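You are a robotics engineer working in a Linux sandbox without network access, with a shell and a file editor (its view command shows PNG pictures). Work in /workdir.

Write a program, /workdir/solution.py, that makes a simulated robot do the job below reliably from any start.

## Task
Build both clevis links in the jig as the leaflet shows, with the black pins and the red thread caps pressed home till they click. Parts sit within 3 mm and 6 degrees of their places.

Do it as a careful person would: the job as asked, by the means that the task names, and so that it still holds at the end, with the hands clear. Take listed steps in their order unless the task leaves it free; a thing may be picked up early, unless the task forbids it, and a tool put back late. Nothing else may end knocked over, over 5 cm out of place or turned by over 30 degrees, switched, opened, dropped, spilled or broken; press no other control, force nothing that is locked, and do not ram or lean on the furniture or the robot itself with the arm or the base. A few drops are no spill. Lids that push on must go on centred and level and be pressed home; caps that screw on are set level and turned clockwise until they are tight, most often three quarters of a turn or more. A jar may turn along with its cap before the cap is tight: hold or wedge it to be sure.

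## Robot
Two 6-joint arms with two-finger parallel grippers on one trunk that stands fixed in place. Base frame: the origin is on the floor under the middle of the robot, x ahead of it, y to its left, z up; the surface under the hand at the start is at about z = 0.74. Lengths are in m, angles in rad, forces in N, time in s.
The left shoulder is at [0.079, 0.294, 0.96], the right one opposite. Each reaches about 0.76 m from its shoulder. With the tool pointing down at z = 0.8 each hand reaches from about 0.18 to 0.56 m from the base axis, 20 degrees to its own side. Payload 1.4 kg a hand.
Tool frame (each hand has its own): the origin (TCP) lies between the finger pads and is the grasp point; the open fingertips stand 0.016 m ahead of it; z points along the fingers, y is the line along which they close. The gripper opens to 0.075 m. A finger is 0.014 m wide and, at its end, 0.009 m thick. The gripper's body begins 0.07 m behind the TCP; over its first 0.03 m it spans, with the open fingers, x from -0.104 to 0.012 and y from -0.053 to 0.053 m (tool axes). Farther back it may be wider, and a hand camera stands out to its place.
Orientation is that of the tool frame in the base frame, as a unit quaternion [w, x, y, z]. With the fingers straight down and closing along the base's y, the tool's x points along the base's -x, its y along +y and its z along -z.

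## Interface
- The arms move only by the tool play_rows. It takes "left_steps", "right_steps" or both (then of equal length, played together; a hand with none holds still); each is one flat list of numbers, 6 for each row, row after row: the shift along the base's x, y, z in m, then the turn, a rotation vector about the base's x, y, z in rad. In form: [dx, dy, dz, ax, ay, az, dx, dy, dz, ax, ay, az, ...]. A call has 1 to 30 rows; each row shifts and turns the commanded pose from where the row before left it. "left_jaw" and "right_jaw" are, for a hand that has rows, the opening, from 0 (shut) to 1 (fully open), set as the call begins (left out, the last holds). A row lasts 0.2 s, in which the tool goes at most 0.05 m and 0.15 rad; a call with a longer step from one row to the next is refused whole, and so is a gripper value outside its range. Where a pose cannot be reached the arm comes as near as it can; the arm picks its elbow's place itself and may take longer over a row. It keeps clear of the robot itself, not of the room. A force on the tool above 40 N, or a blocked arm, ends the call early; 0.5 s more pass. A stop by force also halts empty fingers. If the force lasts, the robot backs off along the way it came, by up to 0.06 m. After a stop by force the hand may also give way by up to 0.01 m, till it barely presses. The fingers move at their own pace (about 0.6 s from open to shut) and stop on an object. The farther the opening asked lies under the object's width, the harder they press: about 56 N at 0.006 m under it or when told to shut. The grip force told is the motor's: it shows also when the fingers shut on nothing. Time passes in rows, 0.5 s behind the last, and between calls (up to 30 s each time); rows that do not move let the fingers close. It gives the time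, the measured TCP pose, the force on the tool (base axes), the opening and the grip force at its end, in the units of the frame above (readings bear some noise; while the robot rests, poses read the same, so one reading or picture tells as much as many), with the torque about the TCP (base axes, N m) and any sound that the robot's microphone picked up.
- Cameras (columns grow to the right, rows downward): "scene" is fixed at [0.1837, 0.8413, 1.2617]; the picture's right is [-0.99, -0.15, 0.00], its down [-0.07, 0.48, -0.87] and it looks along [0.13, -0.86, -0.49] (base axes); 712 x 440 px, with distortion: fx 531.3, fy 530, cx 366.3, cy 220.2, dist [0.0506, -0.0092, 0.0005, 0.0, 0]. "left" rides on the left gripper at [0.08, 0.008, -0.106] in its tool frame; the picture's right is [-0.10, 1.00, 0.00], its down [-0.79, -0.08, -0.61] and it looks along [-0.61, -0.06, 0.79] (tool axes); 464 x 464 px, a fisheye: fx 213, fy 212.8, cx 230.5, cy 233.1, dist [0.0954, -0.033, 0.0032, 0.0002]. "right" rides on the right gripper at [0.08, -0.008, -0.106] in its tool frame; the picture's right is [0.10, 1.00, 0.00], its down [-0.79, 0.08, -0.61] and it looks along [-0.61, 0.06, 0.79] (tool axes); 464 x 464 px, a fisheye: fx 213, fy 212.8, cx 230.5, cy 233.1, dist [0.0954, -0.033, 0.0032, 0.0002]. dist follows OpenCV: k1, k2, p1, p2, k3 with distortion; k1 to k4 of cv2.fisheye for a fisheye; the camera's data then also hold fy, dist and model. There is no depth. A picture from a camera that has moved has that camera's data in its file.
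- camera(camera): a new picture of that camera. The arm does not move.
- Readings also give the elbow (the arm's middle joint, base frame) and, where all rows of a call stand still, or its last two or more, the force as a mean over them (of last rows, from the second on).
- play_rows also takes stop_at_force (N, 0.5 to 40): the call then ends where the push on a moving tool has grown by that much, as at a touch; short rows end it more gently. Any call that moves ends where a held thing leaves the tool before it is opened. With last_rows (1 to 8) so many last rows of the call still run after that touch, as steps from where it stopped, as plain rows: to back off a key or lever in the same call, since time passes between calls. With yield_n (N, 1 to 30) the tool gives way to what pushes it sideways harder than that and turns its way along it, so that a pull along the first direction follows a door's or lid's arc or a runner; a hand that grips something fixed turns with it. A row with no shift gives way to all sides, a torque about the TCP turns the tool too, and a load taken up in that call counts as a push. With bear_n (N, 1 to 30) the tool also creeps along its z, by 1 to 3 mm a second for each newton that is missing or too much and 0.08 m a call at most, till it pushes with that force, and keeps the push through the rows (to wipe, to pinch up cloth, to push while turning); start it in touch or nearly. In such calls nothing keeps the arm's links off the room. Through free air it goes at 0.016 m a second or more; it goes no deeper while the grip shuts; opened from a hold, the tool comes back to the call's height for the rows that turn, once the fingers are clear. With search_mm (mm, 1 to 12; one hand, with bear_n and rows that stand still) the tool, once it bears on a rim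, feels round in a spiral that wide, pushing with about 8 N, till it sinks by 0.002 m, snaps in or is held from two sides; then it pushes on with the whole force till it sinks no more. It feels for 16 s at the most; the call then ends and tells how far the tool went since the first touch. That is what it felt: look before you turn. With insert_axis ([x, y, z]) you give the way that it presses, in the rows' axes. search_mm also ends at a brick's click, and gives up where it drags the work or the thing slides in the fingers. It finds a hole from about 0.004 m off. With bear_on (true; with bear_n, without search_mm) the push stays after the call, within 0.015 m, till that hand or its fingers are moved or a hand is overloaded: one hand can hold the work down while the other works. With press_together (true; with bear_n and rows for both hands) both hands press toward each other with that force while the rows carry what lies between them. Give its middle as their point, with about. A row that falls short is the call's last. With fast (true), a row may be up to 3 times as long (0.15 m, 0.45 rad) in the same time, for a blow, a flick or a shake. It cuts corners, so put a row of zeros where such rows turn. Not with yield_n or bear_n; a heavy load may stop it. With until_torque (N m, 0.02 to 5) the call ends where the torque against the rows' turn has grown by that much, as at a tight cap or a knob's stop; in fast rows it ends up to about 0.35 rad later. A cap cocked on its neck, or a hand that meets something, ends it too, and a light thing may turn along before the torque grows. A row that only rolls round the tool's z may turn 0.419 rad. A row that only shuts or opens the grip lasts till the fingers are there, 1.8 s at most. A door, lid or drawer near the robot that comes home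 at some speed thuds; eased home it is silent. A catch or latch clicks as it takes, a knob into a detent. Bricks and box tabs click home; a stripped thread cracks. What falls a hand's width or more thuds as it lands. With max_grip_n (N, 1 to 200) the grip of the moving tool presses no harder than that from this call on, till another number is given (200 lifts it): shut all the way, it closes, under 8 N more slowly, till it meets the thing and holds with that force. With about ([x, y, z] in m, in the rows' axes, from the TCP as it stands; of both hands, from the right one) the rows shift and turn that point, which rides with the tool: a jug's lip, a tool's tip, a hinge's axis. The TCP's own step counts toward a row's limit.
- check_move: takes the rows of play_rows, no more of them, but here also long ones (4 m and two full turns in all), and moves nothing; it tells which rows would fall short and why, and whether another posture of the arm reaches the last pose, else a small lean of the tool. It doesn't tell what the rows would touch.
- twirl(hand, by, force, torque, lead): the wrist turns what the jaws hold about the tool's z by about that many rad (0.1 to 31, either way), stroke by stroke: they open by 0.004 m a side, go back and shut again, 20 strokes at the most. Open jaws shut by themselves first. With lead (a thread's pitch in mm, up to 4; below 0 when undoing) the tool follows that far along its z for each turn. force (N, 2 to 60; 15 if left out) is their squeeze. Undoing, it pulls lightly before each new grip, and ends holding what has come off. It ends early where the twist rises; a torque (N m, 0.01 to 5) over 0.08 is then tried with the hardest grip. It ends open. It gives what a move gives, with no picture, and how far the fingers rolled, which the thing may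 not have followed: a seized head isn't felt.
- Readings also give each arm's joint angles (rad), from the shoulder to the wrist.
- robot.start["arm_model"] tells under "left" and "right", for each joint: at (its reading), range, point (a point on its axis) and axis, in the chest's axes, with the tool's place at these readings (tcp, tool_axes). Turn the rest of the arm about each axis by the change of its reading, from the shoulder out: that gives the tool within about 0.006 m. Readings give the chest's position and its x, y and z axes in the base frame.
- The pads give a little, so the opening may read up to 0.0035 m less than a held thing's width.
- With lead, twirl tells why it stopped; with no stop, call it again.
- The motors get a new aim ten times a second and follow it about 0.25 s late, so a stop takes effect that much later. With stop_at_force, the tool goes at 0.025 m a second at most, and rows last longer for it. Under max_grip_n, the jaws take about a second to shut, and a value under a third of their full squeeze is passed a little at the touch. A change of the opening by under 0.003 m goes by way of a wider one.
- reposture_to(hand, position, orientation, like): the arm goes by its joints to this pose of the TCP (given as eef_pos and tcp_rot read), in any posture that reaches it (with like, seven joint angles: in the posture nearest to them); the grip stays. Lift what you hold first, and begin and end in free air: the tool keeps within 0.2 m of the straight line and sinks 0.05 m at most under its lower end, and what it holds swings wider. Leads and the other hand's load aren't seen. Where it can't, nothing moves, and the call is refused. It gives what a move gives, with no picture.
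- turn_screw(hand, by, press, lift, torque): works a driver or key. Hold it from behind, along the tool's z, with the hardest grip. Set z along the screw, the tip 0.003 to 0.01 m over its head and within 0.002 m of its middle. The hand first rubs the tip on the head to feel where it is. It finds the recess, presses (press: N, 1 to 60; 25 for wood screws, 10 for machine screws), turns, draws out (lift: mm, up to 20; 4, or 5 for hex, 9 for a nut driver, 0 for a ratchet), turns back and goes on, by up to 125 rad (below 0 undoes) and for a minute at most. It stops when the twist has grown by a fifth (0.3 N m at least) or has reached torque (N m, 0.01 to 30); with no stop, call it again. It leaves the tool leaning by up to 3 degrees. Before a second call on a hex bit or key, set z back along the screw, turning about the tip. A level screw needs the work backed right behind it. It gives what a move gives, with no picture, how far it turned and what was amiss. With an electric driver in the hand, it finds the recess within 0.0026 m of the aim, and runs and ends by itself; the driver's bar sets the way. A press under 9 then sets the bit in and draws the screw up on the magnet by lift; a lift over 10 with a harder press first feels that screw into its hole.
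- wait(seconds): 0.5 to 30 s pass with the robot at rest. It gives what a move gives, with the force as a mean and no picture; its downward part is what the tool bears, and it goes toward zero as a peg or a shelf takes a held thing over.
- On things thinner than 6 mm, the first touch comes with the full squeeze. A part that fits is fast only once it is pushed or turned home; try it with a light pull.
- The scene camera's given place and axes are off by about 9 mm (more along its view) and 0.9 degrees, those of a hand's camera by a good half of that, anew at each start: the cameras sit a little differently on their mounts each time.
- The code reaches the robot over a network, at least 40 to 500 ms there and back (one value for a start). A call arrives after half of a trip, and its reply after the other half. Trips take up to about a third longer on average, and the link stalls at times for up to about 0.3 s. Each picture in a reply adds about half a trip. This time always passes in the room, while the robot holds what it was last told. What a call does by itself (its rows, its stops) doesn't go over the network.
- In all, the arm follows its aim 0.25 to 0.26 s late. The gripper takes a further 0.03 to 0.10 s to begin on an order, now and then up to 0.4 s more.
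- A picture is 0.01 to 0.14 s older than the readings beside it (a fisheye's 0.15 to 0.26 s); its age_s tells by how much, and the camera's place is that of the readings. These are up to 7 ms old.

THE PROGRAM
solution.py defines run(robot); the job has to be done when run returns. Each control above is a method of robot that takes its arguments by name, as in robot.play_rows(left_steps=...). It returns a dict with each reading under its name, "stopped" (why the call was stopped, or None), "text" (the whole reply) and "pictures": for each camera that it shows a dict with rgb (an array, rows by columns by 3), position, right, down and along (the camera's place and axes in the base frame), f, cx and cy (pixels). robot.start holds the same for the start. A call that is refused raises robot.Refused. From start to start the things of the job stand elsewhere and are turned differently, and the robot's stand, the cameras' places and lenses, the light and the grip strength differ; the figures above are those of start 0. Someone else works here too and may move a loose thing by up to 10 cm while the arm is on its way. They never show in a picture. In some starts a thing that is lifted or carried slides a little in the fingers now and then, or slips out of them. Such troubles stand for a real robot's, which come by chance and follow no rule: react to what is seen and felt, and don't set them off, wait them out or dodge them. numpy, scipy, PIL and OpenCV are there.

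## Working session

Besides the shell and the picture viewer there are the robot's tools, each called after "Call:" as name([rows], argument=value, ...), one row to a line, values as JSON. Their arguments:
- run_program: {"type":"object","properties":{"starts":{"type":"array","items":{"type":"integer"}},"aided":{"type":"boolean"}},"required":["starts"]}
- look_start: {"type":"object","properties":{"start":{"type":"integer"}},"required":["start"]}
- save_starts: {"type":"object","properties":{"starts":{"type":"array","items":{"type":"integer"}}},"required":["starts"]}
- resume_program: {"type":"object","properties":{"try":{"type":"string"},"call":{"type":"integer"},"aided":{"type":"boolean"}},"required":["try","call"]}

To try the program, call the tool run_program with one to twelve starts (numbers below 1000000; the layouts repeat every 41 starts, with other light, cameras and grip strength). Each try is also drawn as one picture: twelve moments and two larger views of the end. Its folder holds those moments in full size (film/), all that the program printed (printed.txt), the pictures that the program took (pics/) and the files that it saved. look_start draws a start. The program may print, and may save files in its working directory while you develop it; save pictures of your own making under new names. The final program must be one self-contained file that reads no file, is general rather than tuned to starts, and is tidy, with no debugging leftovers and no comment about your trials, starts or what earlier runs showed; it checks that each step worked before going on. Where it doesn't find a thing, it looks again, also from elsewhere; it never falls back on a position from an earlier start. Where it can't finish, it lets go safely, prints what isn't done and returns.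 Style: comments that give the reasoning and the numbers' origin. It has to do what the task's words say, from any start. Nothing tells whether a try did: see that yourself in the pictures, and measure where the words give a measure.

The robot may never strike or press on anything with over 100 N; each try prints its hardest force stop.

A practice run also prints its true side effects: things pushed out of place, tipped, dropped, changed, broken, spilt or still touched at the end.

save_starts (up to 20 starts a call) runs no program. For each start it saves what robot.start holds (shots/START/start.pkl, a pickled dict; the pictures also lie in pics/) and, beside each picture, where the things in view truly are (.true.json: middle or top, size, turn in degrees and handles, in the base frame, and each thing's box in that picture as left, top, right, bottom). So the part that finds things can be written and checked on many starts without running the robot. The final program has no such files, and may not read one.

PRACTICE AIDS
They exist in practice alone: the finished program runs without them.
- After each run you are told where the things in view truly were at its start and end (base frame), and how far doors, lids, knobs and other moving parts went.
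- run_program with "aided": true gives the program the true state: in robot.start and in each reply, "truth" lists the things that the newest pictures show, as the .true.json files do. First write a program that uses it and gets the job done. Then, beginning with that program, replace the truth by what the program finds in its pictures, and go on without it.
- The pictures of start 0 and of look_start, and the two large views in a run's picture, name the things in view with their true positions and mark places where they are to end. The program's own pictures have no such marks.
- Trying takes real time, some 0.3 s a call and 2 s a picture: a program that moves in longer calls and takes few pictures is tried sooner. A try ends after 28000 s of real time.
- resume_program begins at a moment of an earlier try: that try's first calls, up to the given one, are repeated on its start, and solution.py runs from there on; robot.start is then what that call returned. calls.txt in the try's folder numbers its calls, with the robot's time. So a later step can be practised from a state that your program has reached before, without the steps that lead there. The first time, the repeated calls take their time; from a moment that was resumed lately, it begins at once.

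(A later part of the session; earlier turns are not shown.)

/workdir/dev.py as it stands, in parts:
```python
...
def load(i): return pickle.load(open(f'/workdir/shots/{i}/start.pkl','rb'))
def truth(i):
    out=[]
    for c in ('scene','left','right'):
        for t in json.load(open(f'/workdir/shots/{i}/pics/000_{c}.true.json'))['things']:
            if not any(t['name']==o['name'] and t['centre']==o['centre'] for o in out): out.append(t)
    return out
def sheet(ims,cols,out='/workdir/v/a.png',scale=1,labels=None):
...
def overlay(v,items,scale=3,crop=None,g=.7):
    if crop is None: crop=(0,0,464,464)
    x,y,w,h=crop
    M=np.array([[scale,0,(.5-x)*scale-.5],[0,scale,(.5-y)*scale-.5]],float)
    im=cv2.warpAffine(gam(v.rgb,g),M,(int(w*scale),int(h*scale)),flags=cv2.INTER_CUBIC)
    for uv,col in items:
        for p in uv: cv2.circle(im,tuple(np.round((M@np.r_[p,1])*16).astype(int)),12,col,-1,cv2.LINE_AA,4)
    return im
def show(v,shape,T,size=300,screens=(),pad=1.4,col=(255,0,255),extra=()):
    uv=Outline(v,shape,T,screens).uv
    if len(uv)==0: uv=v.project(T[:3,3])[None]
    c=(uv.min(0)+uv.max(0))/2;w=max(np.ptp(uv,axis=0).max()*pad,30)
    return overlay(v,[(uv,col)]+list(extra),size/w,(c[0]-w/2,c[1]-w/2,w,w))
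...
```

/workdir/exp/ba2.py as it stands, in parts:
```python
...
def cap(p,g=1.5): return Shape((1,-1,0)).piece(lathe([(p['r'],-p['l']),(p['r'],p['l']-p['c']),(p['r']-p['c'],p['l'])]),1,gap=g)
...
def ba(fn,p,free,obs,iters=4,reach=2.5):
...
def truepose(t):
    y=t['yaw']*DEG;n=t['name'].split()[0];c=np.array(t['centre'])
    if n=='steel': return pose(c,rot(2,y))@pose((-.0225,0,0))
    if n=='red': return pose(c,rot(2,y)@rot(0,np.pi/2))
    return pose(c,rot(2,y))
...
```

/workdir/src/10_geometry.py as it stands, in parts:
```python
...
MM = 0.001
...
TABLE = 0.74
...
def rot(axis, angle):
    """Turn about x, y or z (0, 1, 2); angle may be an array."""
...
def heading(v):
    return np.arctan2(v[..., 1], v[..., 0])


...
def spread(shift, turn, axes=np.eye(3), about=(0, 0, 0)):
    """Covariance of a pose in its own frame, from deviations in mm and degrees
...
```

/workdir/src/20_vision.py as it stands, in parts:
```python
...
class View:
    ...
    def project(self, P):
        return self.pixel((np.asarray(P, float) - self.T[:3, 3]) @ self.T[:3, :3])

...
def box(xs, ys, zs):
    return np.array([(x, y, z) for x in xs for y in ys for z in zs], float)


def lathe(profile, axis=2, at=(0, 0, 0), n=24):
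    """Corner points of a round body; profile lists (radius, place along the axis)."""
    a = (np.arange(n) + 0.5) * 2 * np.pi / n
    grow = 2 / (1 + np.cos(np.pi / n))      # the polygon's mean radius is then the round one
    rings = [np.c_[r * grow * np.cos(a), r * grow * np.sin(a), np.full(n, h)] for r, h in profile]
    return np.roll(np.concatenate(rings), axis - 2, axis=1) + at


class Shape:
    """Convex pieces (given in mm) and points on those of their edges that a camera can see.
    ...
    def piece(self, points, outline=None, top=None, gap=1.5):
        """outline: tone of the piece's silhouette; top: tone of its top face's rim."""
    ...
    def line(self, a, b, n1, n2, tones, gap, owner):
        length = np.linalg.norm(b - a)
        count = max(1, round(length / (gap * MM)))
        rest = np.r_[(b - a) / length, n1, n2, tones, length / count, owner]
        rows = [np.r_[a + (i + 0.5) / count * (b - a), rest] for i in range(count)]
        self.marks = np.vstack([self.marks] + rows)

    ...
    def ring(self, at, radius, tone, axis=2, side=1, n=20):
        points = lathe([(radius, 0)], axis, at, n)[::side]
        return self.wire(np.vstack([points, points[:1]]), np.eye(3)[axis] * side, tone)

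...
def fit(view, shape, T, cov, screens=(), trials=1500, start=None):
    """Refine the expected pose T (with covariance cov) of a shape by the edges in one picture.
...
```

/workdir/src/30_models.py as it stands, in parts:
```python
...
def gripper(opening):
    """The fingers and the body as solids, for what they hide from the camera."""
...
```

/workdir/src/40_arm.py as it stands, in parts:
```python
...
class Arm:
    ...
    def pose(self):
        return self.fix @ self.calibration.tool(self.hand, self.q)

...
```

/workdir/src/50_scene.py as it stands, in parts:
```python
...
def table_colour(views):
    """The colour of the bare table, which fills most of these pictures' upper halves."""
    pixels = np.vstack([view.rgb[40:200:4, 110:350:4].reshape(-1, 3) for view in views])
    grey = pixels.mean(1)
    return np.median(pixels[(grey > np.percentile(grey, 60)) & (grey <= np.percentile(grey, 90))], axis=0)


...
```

View /workdir/start0/pics/000_scene.png

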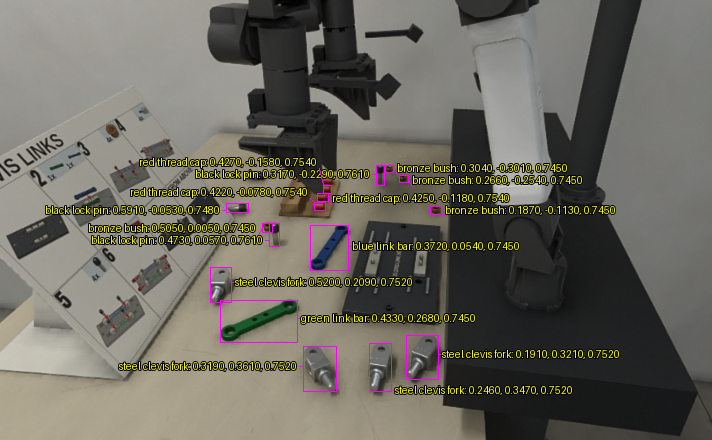

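```bash
cd /workdir; cat exp/t12.py; python3 -c "
exec(open('dev.py').read())
for t in truth(0): print(t)
" | cut -c1-420; ls runs; ls runs/010_start0
```

```text
exec(open('/workdir/dev.py').read())
out={};ims=[]
for st in (0,3,5,10,12,16,19,20,24,25,28,33):
    V,tr=pics(10,st);C=Calibration();S=[v for v in V if v.tag=='survey'];t=time.time()
    ok=calibrate(C,S)
    R=np.array([fmt(step_between(C.tool(v.hand,v.q),v.tool)) for v in S if v.sure])
    print(st,ok,''.join('+' if v.sure else '-' for v in S),(C.x[48:]*[1e3,1e3,1e3,57.3]).round(1),np.sqrt((R**2).mean(0)),round(time.time()-t,1),fmt(step_between(camera_mount('left'),C.mount('left'))).round(1))
    for v in V:
        if v.tag!='survey': sight_jig(C,v)
    for v in V:
        if not v.sure: place_view(C,v)
        v.cache={}
    out[st]=(V,tr,C)
    if st in(0,3,5,19,20,25):
        P=grid(np.arange(.9,.1,-.002),np.arange(.65,-.7,-.002),TABLE+.003);A=[top_view(v,P) for v in S]
        W=np.array([m/np.linalg.norm(P-v.T[:3,3],axis=-1)**8 for (a,m),v in zip(A,S)])+1e-9
        ims.append(gam((np.array([a for a,m in A])*W[...,None]).sum(0)/W.sum(0)[...,None]*(W.sum(0)>1e-3)[...,None]))
sheet(ims,3,scale=.95)
for st in out:
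    for v in out[st][0]: v.rgb=v.rgb.astype(np.uint8)
pickle.dump(out,open('/workdir/exp/data10.pkl','wb'))
{'name': 'blue link bar', 'centre': [0.372, 0.054, 0.745], 'size': [0.146, 0.025, 0.009], 'yaw': 81.0, 'tilt': 0, 'foot_top_z': [0.74, 0.749], 'box': [310, 225, 348, 270]}
{'name': 'bronze bush', 'centre': [0.304, -0.301, 0.745], 'size': [0.02, 0.019, 0.011], 'yaw': 137.0, 'tilt': 0, 'foot_top_z': [0.74, 0.751], 'box': [385, 165, 393, 172]}
{'name': 'steel clevis fork', 'centre': [0.191, 0.321, 0.752], 'size': [0.024, 0.025, 0.07], 'yaw': 68.0, 'tilt': 90, 'foot_top_z': [0.74, 0.764], 'box': [406, 335, 438, 379]}
{'name': 'bronze bush', 'centre': [0.187, -0.113, 0.745], 'size': [0.02, 0.019, 0.011], 'yaw': -112.0, 'tilt': 0, 'foot_top_z': [0.74, 0.751], 'box': [430, 206, 441, 214]}
{'name': 'steel clevis fork', 'centre': [0.246, 0.347, 0.752], 'size': [0.024, 0.025, 0.07], 'yaw': 87.0, 'tilt': 90, 'foot_top_z': [0.74, 0.764], 'box': [369, 343, 391, 391]}
{'name': 'green link bar', 'centre': [0.433, 0.268, 0.745], 'size': [0.122, 0.025, 0.009], 'yaw': -134.0, 'tilt': 0, 'foot_top_z': [0.74, 0.749], 'box': [220, 300, 297, 342]}
{'name': 'bronze bush', 'centre': [0.505, 0.005, 0.745], 'size': [0.02, 0.019, 0.011], 'yaw': 39.0, 'tilt': 0, 'foot_top_z': [0.74, 0.751], 'box': [262, 223, 272, 232]}
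{'name': 'steel clevis fork', 'centre': [0.319, 0.361, 0.752], 'size': [0.024, 0.025, 0.07], 'yaw': 128.0, 'tilt': 90, 'foot_top_z': [0.74, 0.764], 'box': [303, 346, 336, 391]}
{'name': 'bronze bush', 'centre': [0.266, -0.254, 0.745], 'size': [0.02, 0.019, 0.011], 'yaw': 100.0, 'tilt': 0, 'foot_top_z': [0.74, 0.751], 'box': [399, 175, 408, 182]}
{'name': 'steel clevis fork', 'centre': [0.52, 0.209, 0.752], 'size': [0.024, 0.025, 0.07], 'yaw': 98.0, 'tilt': 90, 'foot_top_z': [0.74, 0.764], 'box': [210, 267, 231, 302]}
{'name': 'black lock pin', 'centre': [0.317, -0.229, 0.761], 'size': [0.018, 0.018, 0.043], 'yaw': 64.0, 'tilt': 0, 'foot_top_z': [0.74, 0.783], 'box': [376, 165, 384, 185]}
{'name': 'red thread cap', 'centre': [0.422, -0.078, 0.754], 'size': [0.017, 0.016, 0.022], 'yaw': -86.0, 'tilt': 89, 'foot_top_z': [0.746, 0.762], 'box': [314, 202, 325, 210]}
{'name': 'black lock pin', 'centre': [0.473, 0.057, 0.761], 'size': [0.018, 0.018, 0.043], 'yaw': -113.0, 'tilt': 0, 'foot_top_z': [0.74, 0.783], 'box': [269, 223, 279, 246]}
{'name': 'red thread cap', 'centre': [0.425, -0.118, 0.754], 'size': [0.017, 0.016, 0.022], 'yaw': -86.0, 'tilt': 89, 'foot_top_z': [0.746, 0.762], 'box': [317, 193, 328, 201]}
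{'name': 'black lock pin', 'centre': [0.591, -0.053, 0.748], 'size': [0.018, 0.018, 0.043], 'yaw': 142.0, 'tilt': 82, 'foot_top_z': [0.734, 0.761], 'box': [226, 203, 248, 212]}
{'name': 'red thread cap', 'centre': [0.427, -0.158, 0.754], 'size': [0.017, 0.016, 0.022], 'yaw': -86.0, 'tilt': 89, 'foot_top_z': [0.746, 0.762], 'box': [323, 185, 331, 193]}
004_start5
005_start1
006_start1
007_start4
008_start1
009_start1
009_start2
010_start0
010_start10
010_start12
010_start16
010_start19
010_start20
010_start24
010_start25
010_start28
010_start3
010_start33
010_start5
011_start25
calls.txt
film
film.png
log.pkl
pics
printed.txt
solution.py
```

```bash
cd /workdir; cat > exp/t15.py <<'E'
exec(open('/workdir/dev.py').read())
im=np.full((500,700,3),255,np.uint8)
col=dict(steel=(120,120,120),bronze=(200,120,0),black=(0,0,0),red=(255,0,0),blue=(0,0,255),green=(0,160,0))
px=lambda x,y:(int(350-y*600),int(490-x*600))
for x in np.arange(0,.81,.1): cv2.line(im,px(x,.58),px(x,-.58),(220,220,220));cv2.putText(im,f'{x:.1f}',px(x,.58),0,.4,(0,0,0))
for y in np.arange(-.5,.51,.1): cv2.line(im,px(0,y),px(.8,y),(220,220,220));cv2.putText(im,f'{y:.1f}',px(0,y),0,.4,(0,0,0))
for i in range(41):
    for t in truth(i):
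        n=t['name'].split()[0];c=t['centre']
        if n in col: cv2.circle(im,px(*c[:2]),3,col[n],-1 if not(n=='black' and t['tilt']>20) else 1)
sheet([im],1)
D=pickle.load(open('/workdir/exp/data10.pkl','rb'));ims=[]
for st in (0,5,19,28):
    V,tr,C=D[st]
    for v in V: v.rgb=v.rgb.astype(np.float32)
    for h,k in(('left',1),('right',1)):
        W=[v for v in V if v.hand==h and v.tag=='survey'];c=table_colour(W);v=W[k];rgb=v.rgb*180/c;print(st,h,c)
        L=np.log(cv2.GaussianBlur(rgb,(0,0),.8)+15);a=L[...,0]-L[...,2];b=L[...,1]-(L[...,0]+L[...,2])/2
        ims+=[rgb,np.dstack([128+a*400,128+b*400,128-a*400])]
sheet(ims,4,'/workdir/v/b.png',.75)
E
python3 exp/t15.py
```

```text
0 left [143. 146. 131.]
0 right [168. 159. 136.]
5 left [165. 148. 125.]
5 right [151. 142. 128.]
19 left [239. 222. 200.]
19 right [154. 135. 118.]
28 left [136. 122.  98.]Traceback (most recent call last):
  File "/workdir/exp/t15.py", line 17, in <module>
    W=[v for v in V if v.hand==h and v.tag=='survey'];c=table_colour(W);v=W[k];rgb=v.rgb*180/c;print(st,h,c)
                                                        ~~~~~~~~~~~~^^^
  File "/workdir/src/50_scene.py", line 64, in table_colour
    pixels = np.vstack([view.rgb[40:200:4, 110:350:4].reshape(-1, 3) for view in views])
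    return _nx.concatenate(arrs, 0, dtype=dtype, casting=casting)
           ~~~~~~~~~~~~~~~^^^^^^^^^^^^^^^^^^^^^^^^^^^^^^^^^^^^^^^
ValueError: need at least one array to concatenate
```

View /workdir/v/a.png

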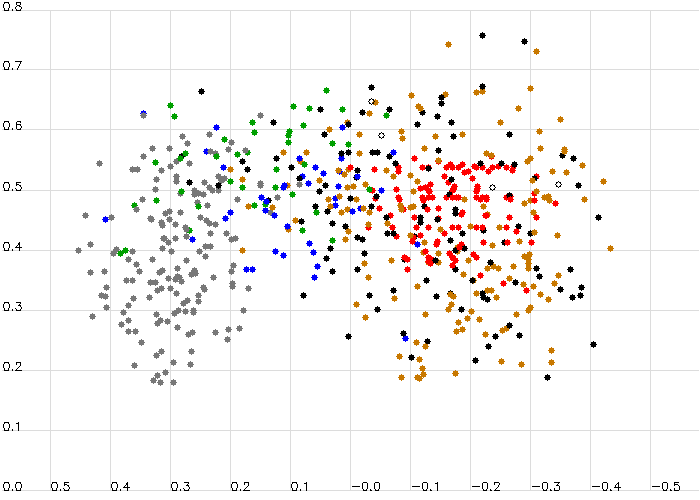

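View /workdir/v/b.png

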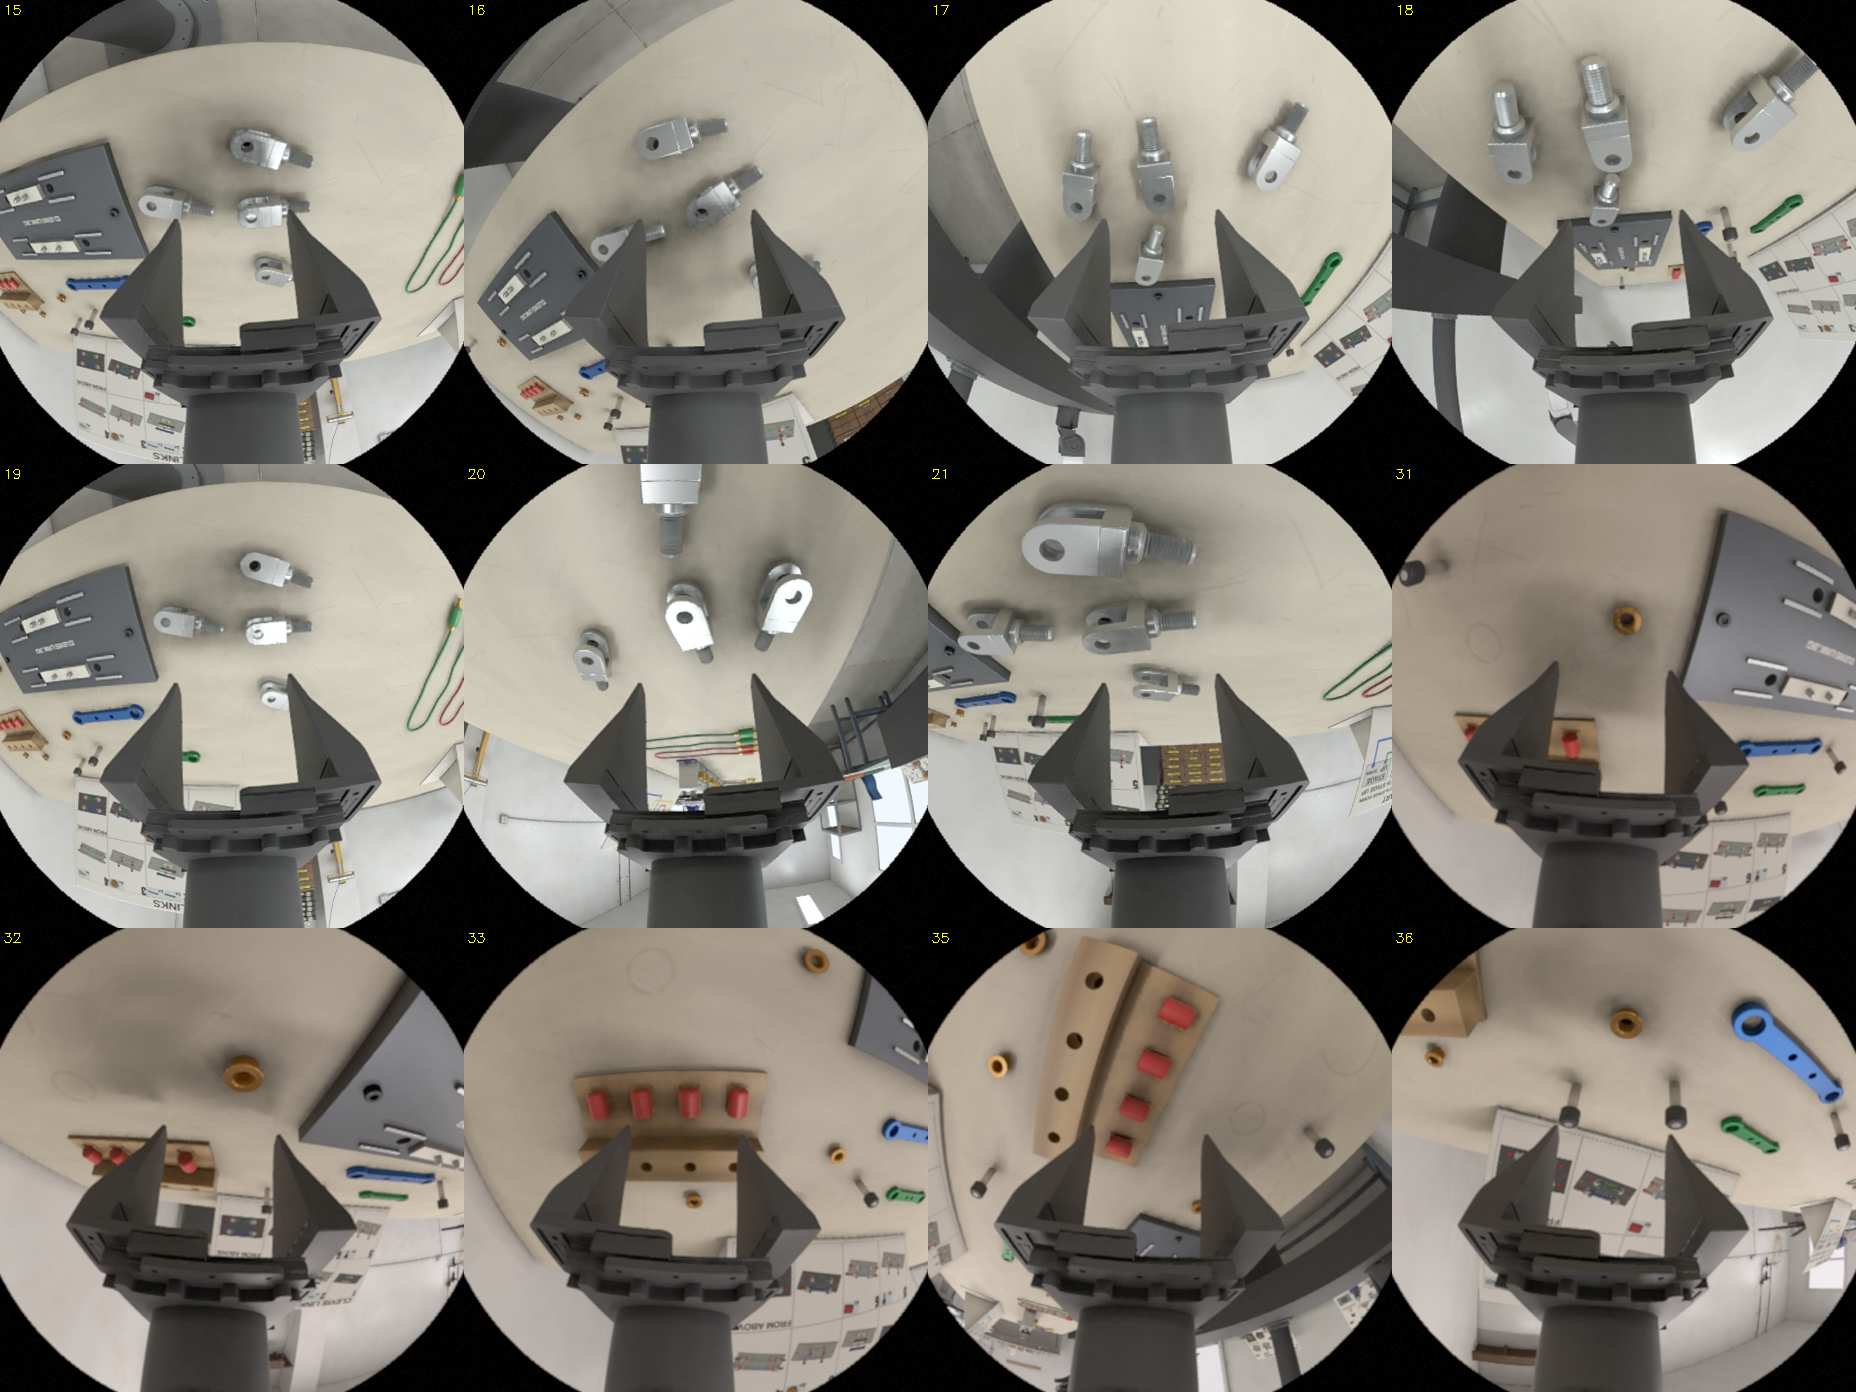

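```bash
cd /workdir; sed -i 's/for st in (0,5,19,28)/for st in (0,5,19,20)/' exp/t15.py; python3 exp/t15.py >/dev/null
```

```text
(no output)
```

View /workdir/v/b.png

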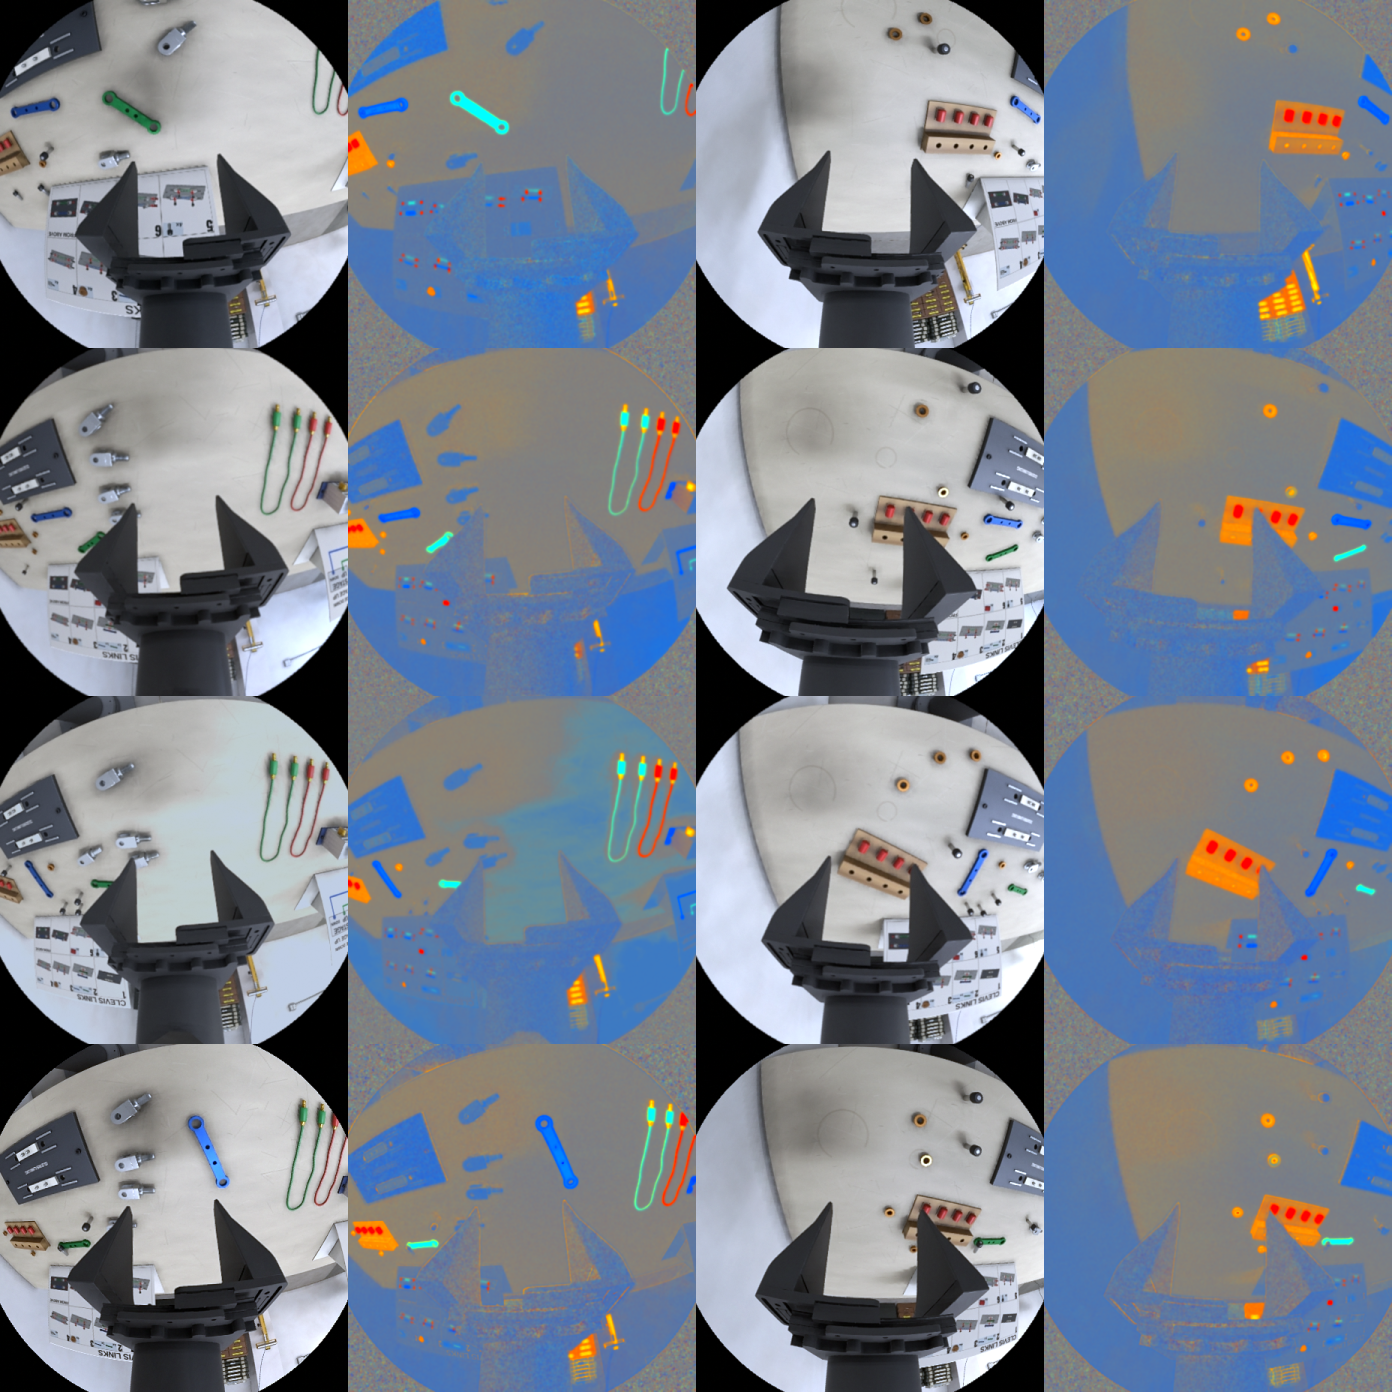

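```bash
cd /workdir; cat > exp/t16.py <<'E'
exec(open('/workdir/dev.py').read())
D=pickle.load(open('/workdir/exp/data10.pkl','rb'));ims=[]
for st in (5,20,24):
    V,tr,C=D[st]
    for v in V:
        if v.tag.startswith('red') and len(ims)<6:
            v.rgb=v.rgb.astype(np.float32);c=np.mean([t['centre'] for t in tr if t['name'].startswith('red')],0);u=v.project(c+[.01,0,0])
            ims.append(overlay(v,[],2,(u[0]-130,u[1]-130,260,260)))
sheet(ims,3)
for i in range(41):
    for t in truth(i):
        if t['name'].startswith('black') and (t['tilt']>3 or abs(t['centre'][2]-.761)>.0015) or t['name'][:3] in('bro','blu','gre') and (t['tilt']>1 or t['centre'][2]>.7455) or t['name'][:3]=='ste' and(t['centre'][2]>.7525): print(i,t['name'],t['centre'],t['tilt'],t['yaw'])
E
python3 exp/t16.py
```

```text
0 black lock pin [0.591, -0.053, 0.748] 82 142.0
12 black lock pin [0.509, -0.347, 0.75] 93 91.0
16 black lock pin [0.504, -0.237, 0.754] 82 56.0
20 black lock pin [0.648, -0.035, 0.754] 87 -91.0
```

View /workdir/v/a.png

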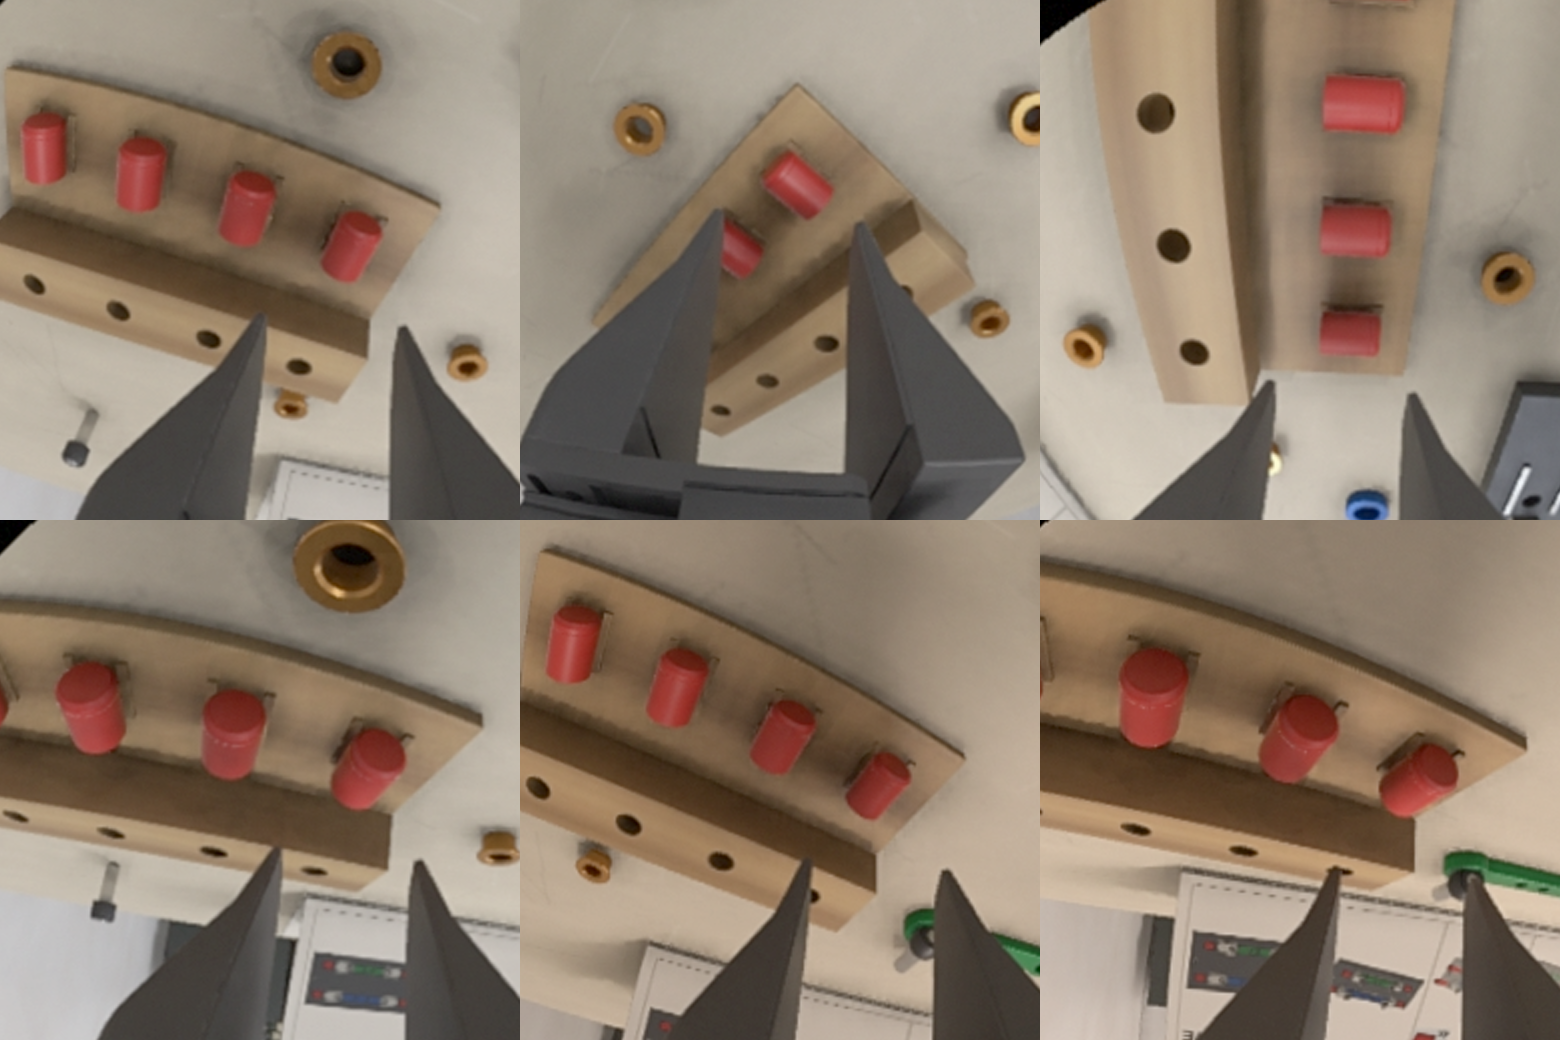

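```bash
cd /workdir; cat > exp/barack.py <<'E'
__name__='x';exec(open('/workdir/exp/ba2.py').read())
CAP=cap(dict(r=8,l=11,c=1.9))
def rack(p,g=4):
    s=Shape((1,0,-1)).piece(box((p['x0'],p['x1']),(-p['w'],p['w']),(0,p['t'])),1,gap=g)
    s.piece(box((p['b0'],p['b1']),(-p['w2'],p['w2']),(p['t'],p['h'])),1,top=1,gap=g)
    for y in(-60,-20,20,60):
        s.piece(lathe([(8,-11),(8,9),(6,11)][::1],0,(0,y,14),16)*[-1,1,1],1,gap=2)
        s.ring((p['hx'],y,p['h']),p['hr'],-1,n=10)
    return s
D=pickle.load(open('/workdir/exp/data10.pkl','rb'));obs=[]
p=dict(x0=-21,x1=65,w=80,t=5,b0=32,b1=62,w2=79.9,h=28,hx=47,hr=5)
for rnd in range(2):
  S=rack(p);obs=[]
  for st,(V,tr,C) in D.items():
    caps=[t for t in tr if t['name'].startswith('red')];T=truepose(caps[0]);ax=-T[:3,2];R=rot(2,heading(ax))
    for v in V:
        v.rgb=v.rgb.astype(np.float32)
        if v.tag.startswith('red'):
            scr=[(gripper(v.width),v.tool,.002)];cov=spread((7,7,2),(.5,.5,1.5));fs=[]
            for y in(-60,-20,20,60):
                T=pose(np.r_[caps[0]['centre'][:2],TABLE],R)@pose((0,y*MM,0));fs.append((fit(v,S,T,cov,scr,3000),T))
            f,T=max(fs,key=lambda f:f[0].match)
            if f.match>.4: obs.append([v,f.T,cov,T,scr])
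  p=ba(rack,p,'x0 x1 w t b0 b1 w2 h hx hr'.split(),obs,5,4)
S=rack(p);sheet([show(o[0],S,o[1],330,o[4],1.1) for o in obs[::3][:8]],4)
E
python3 exp/barack.py
```

```text
{'x0': -22.79, 'x1': 69.23, 'w': 84.19, 't': 2.88, 'b0': 33.42, 'b1': 69.23, 'w2': 84.61, 'h': 27.93, 'hx': 51.39, 'hr': 5.14} bias 0.16 med 0.41 10
{'x0': -22.35, 'x1': 71.58, 'w': 84.24, 't': 5.99, 'b0': 38.25, 'b1': 74.1, 'w2': 85.16, 'h': 28.79, 'hx': 56.29, 'hr': 5.44} bias 0.04 med 0.34 21
```

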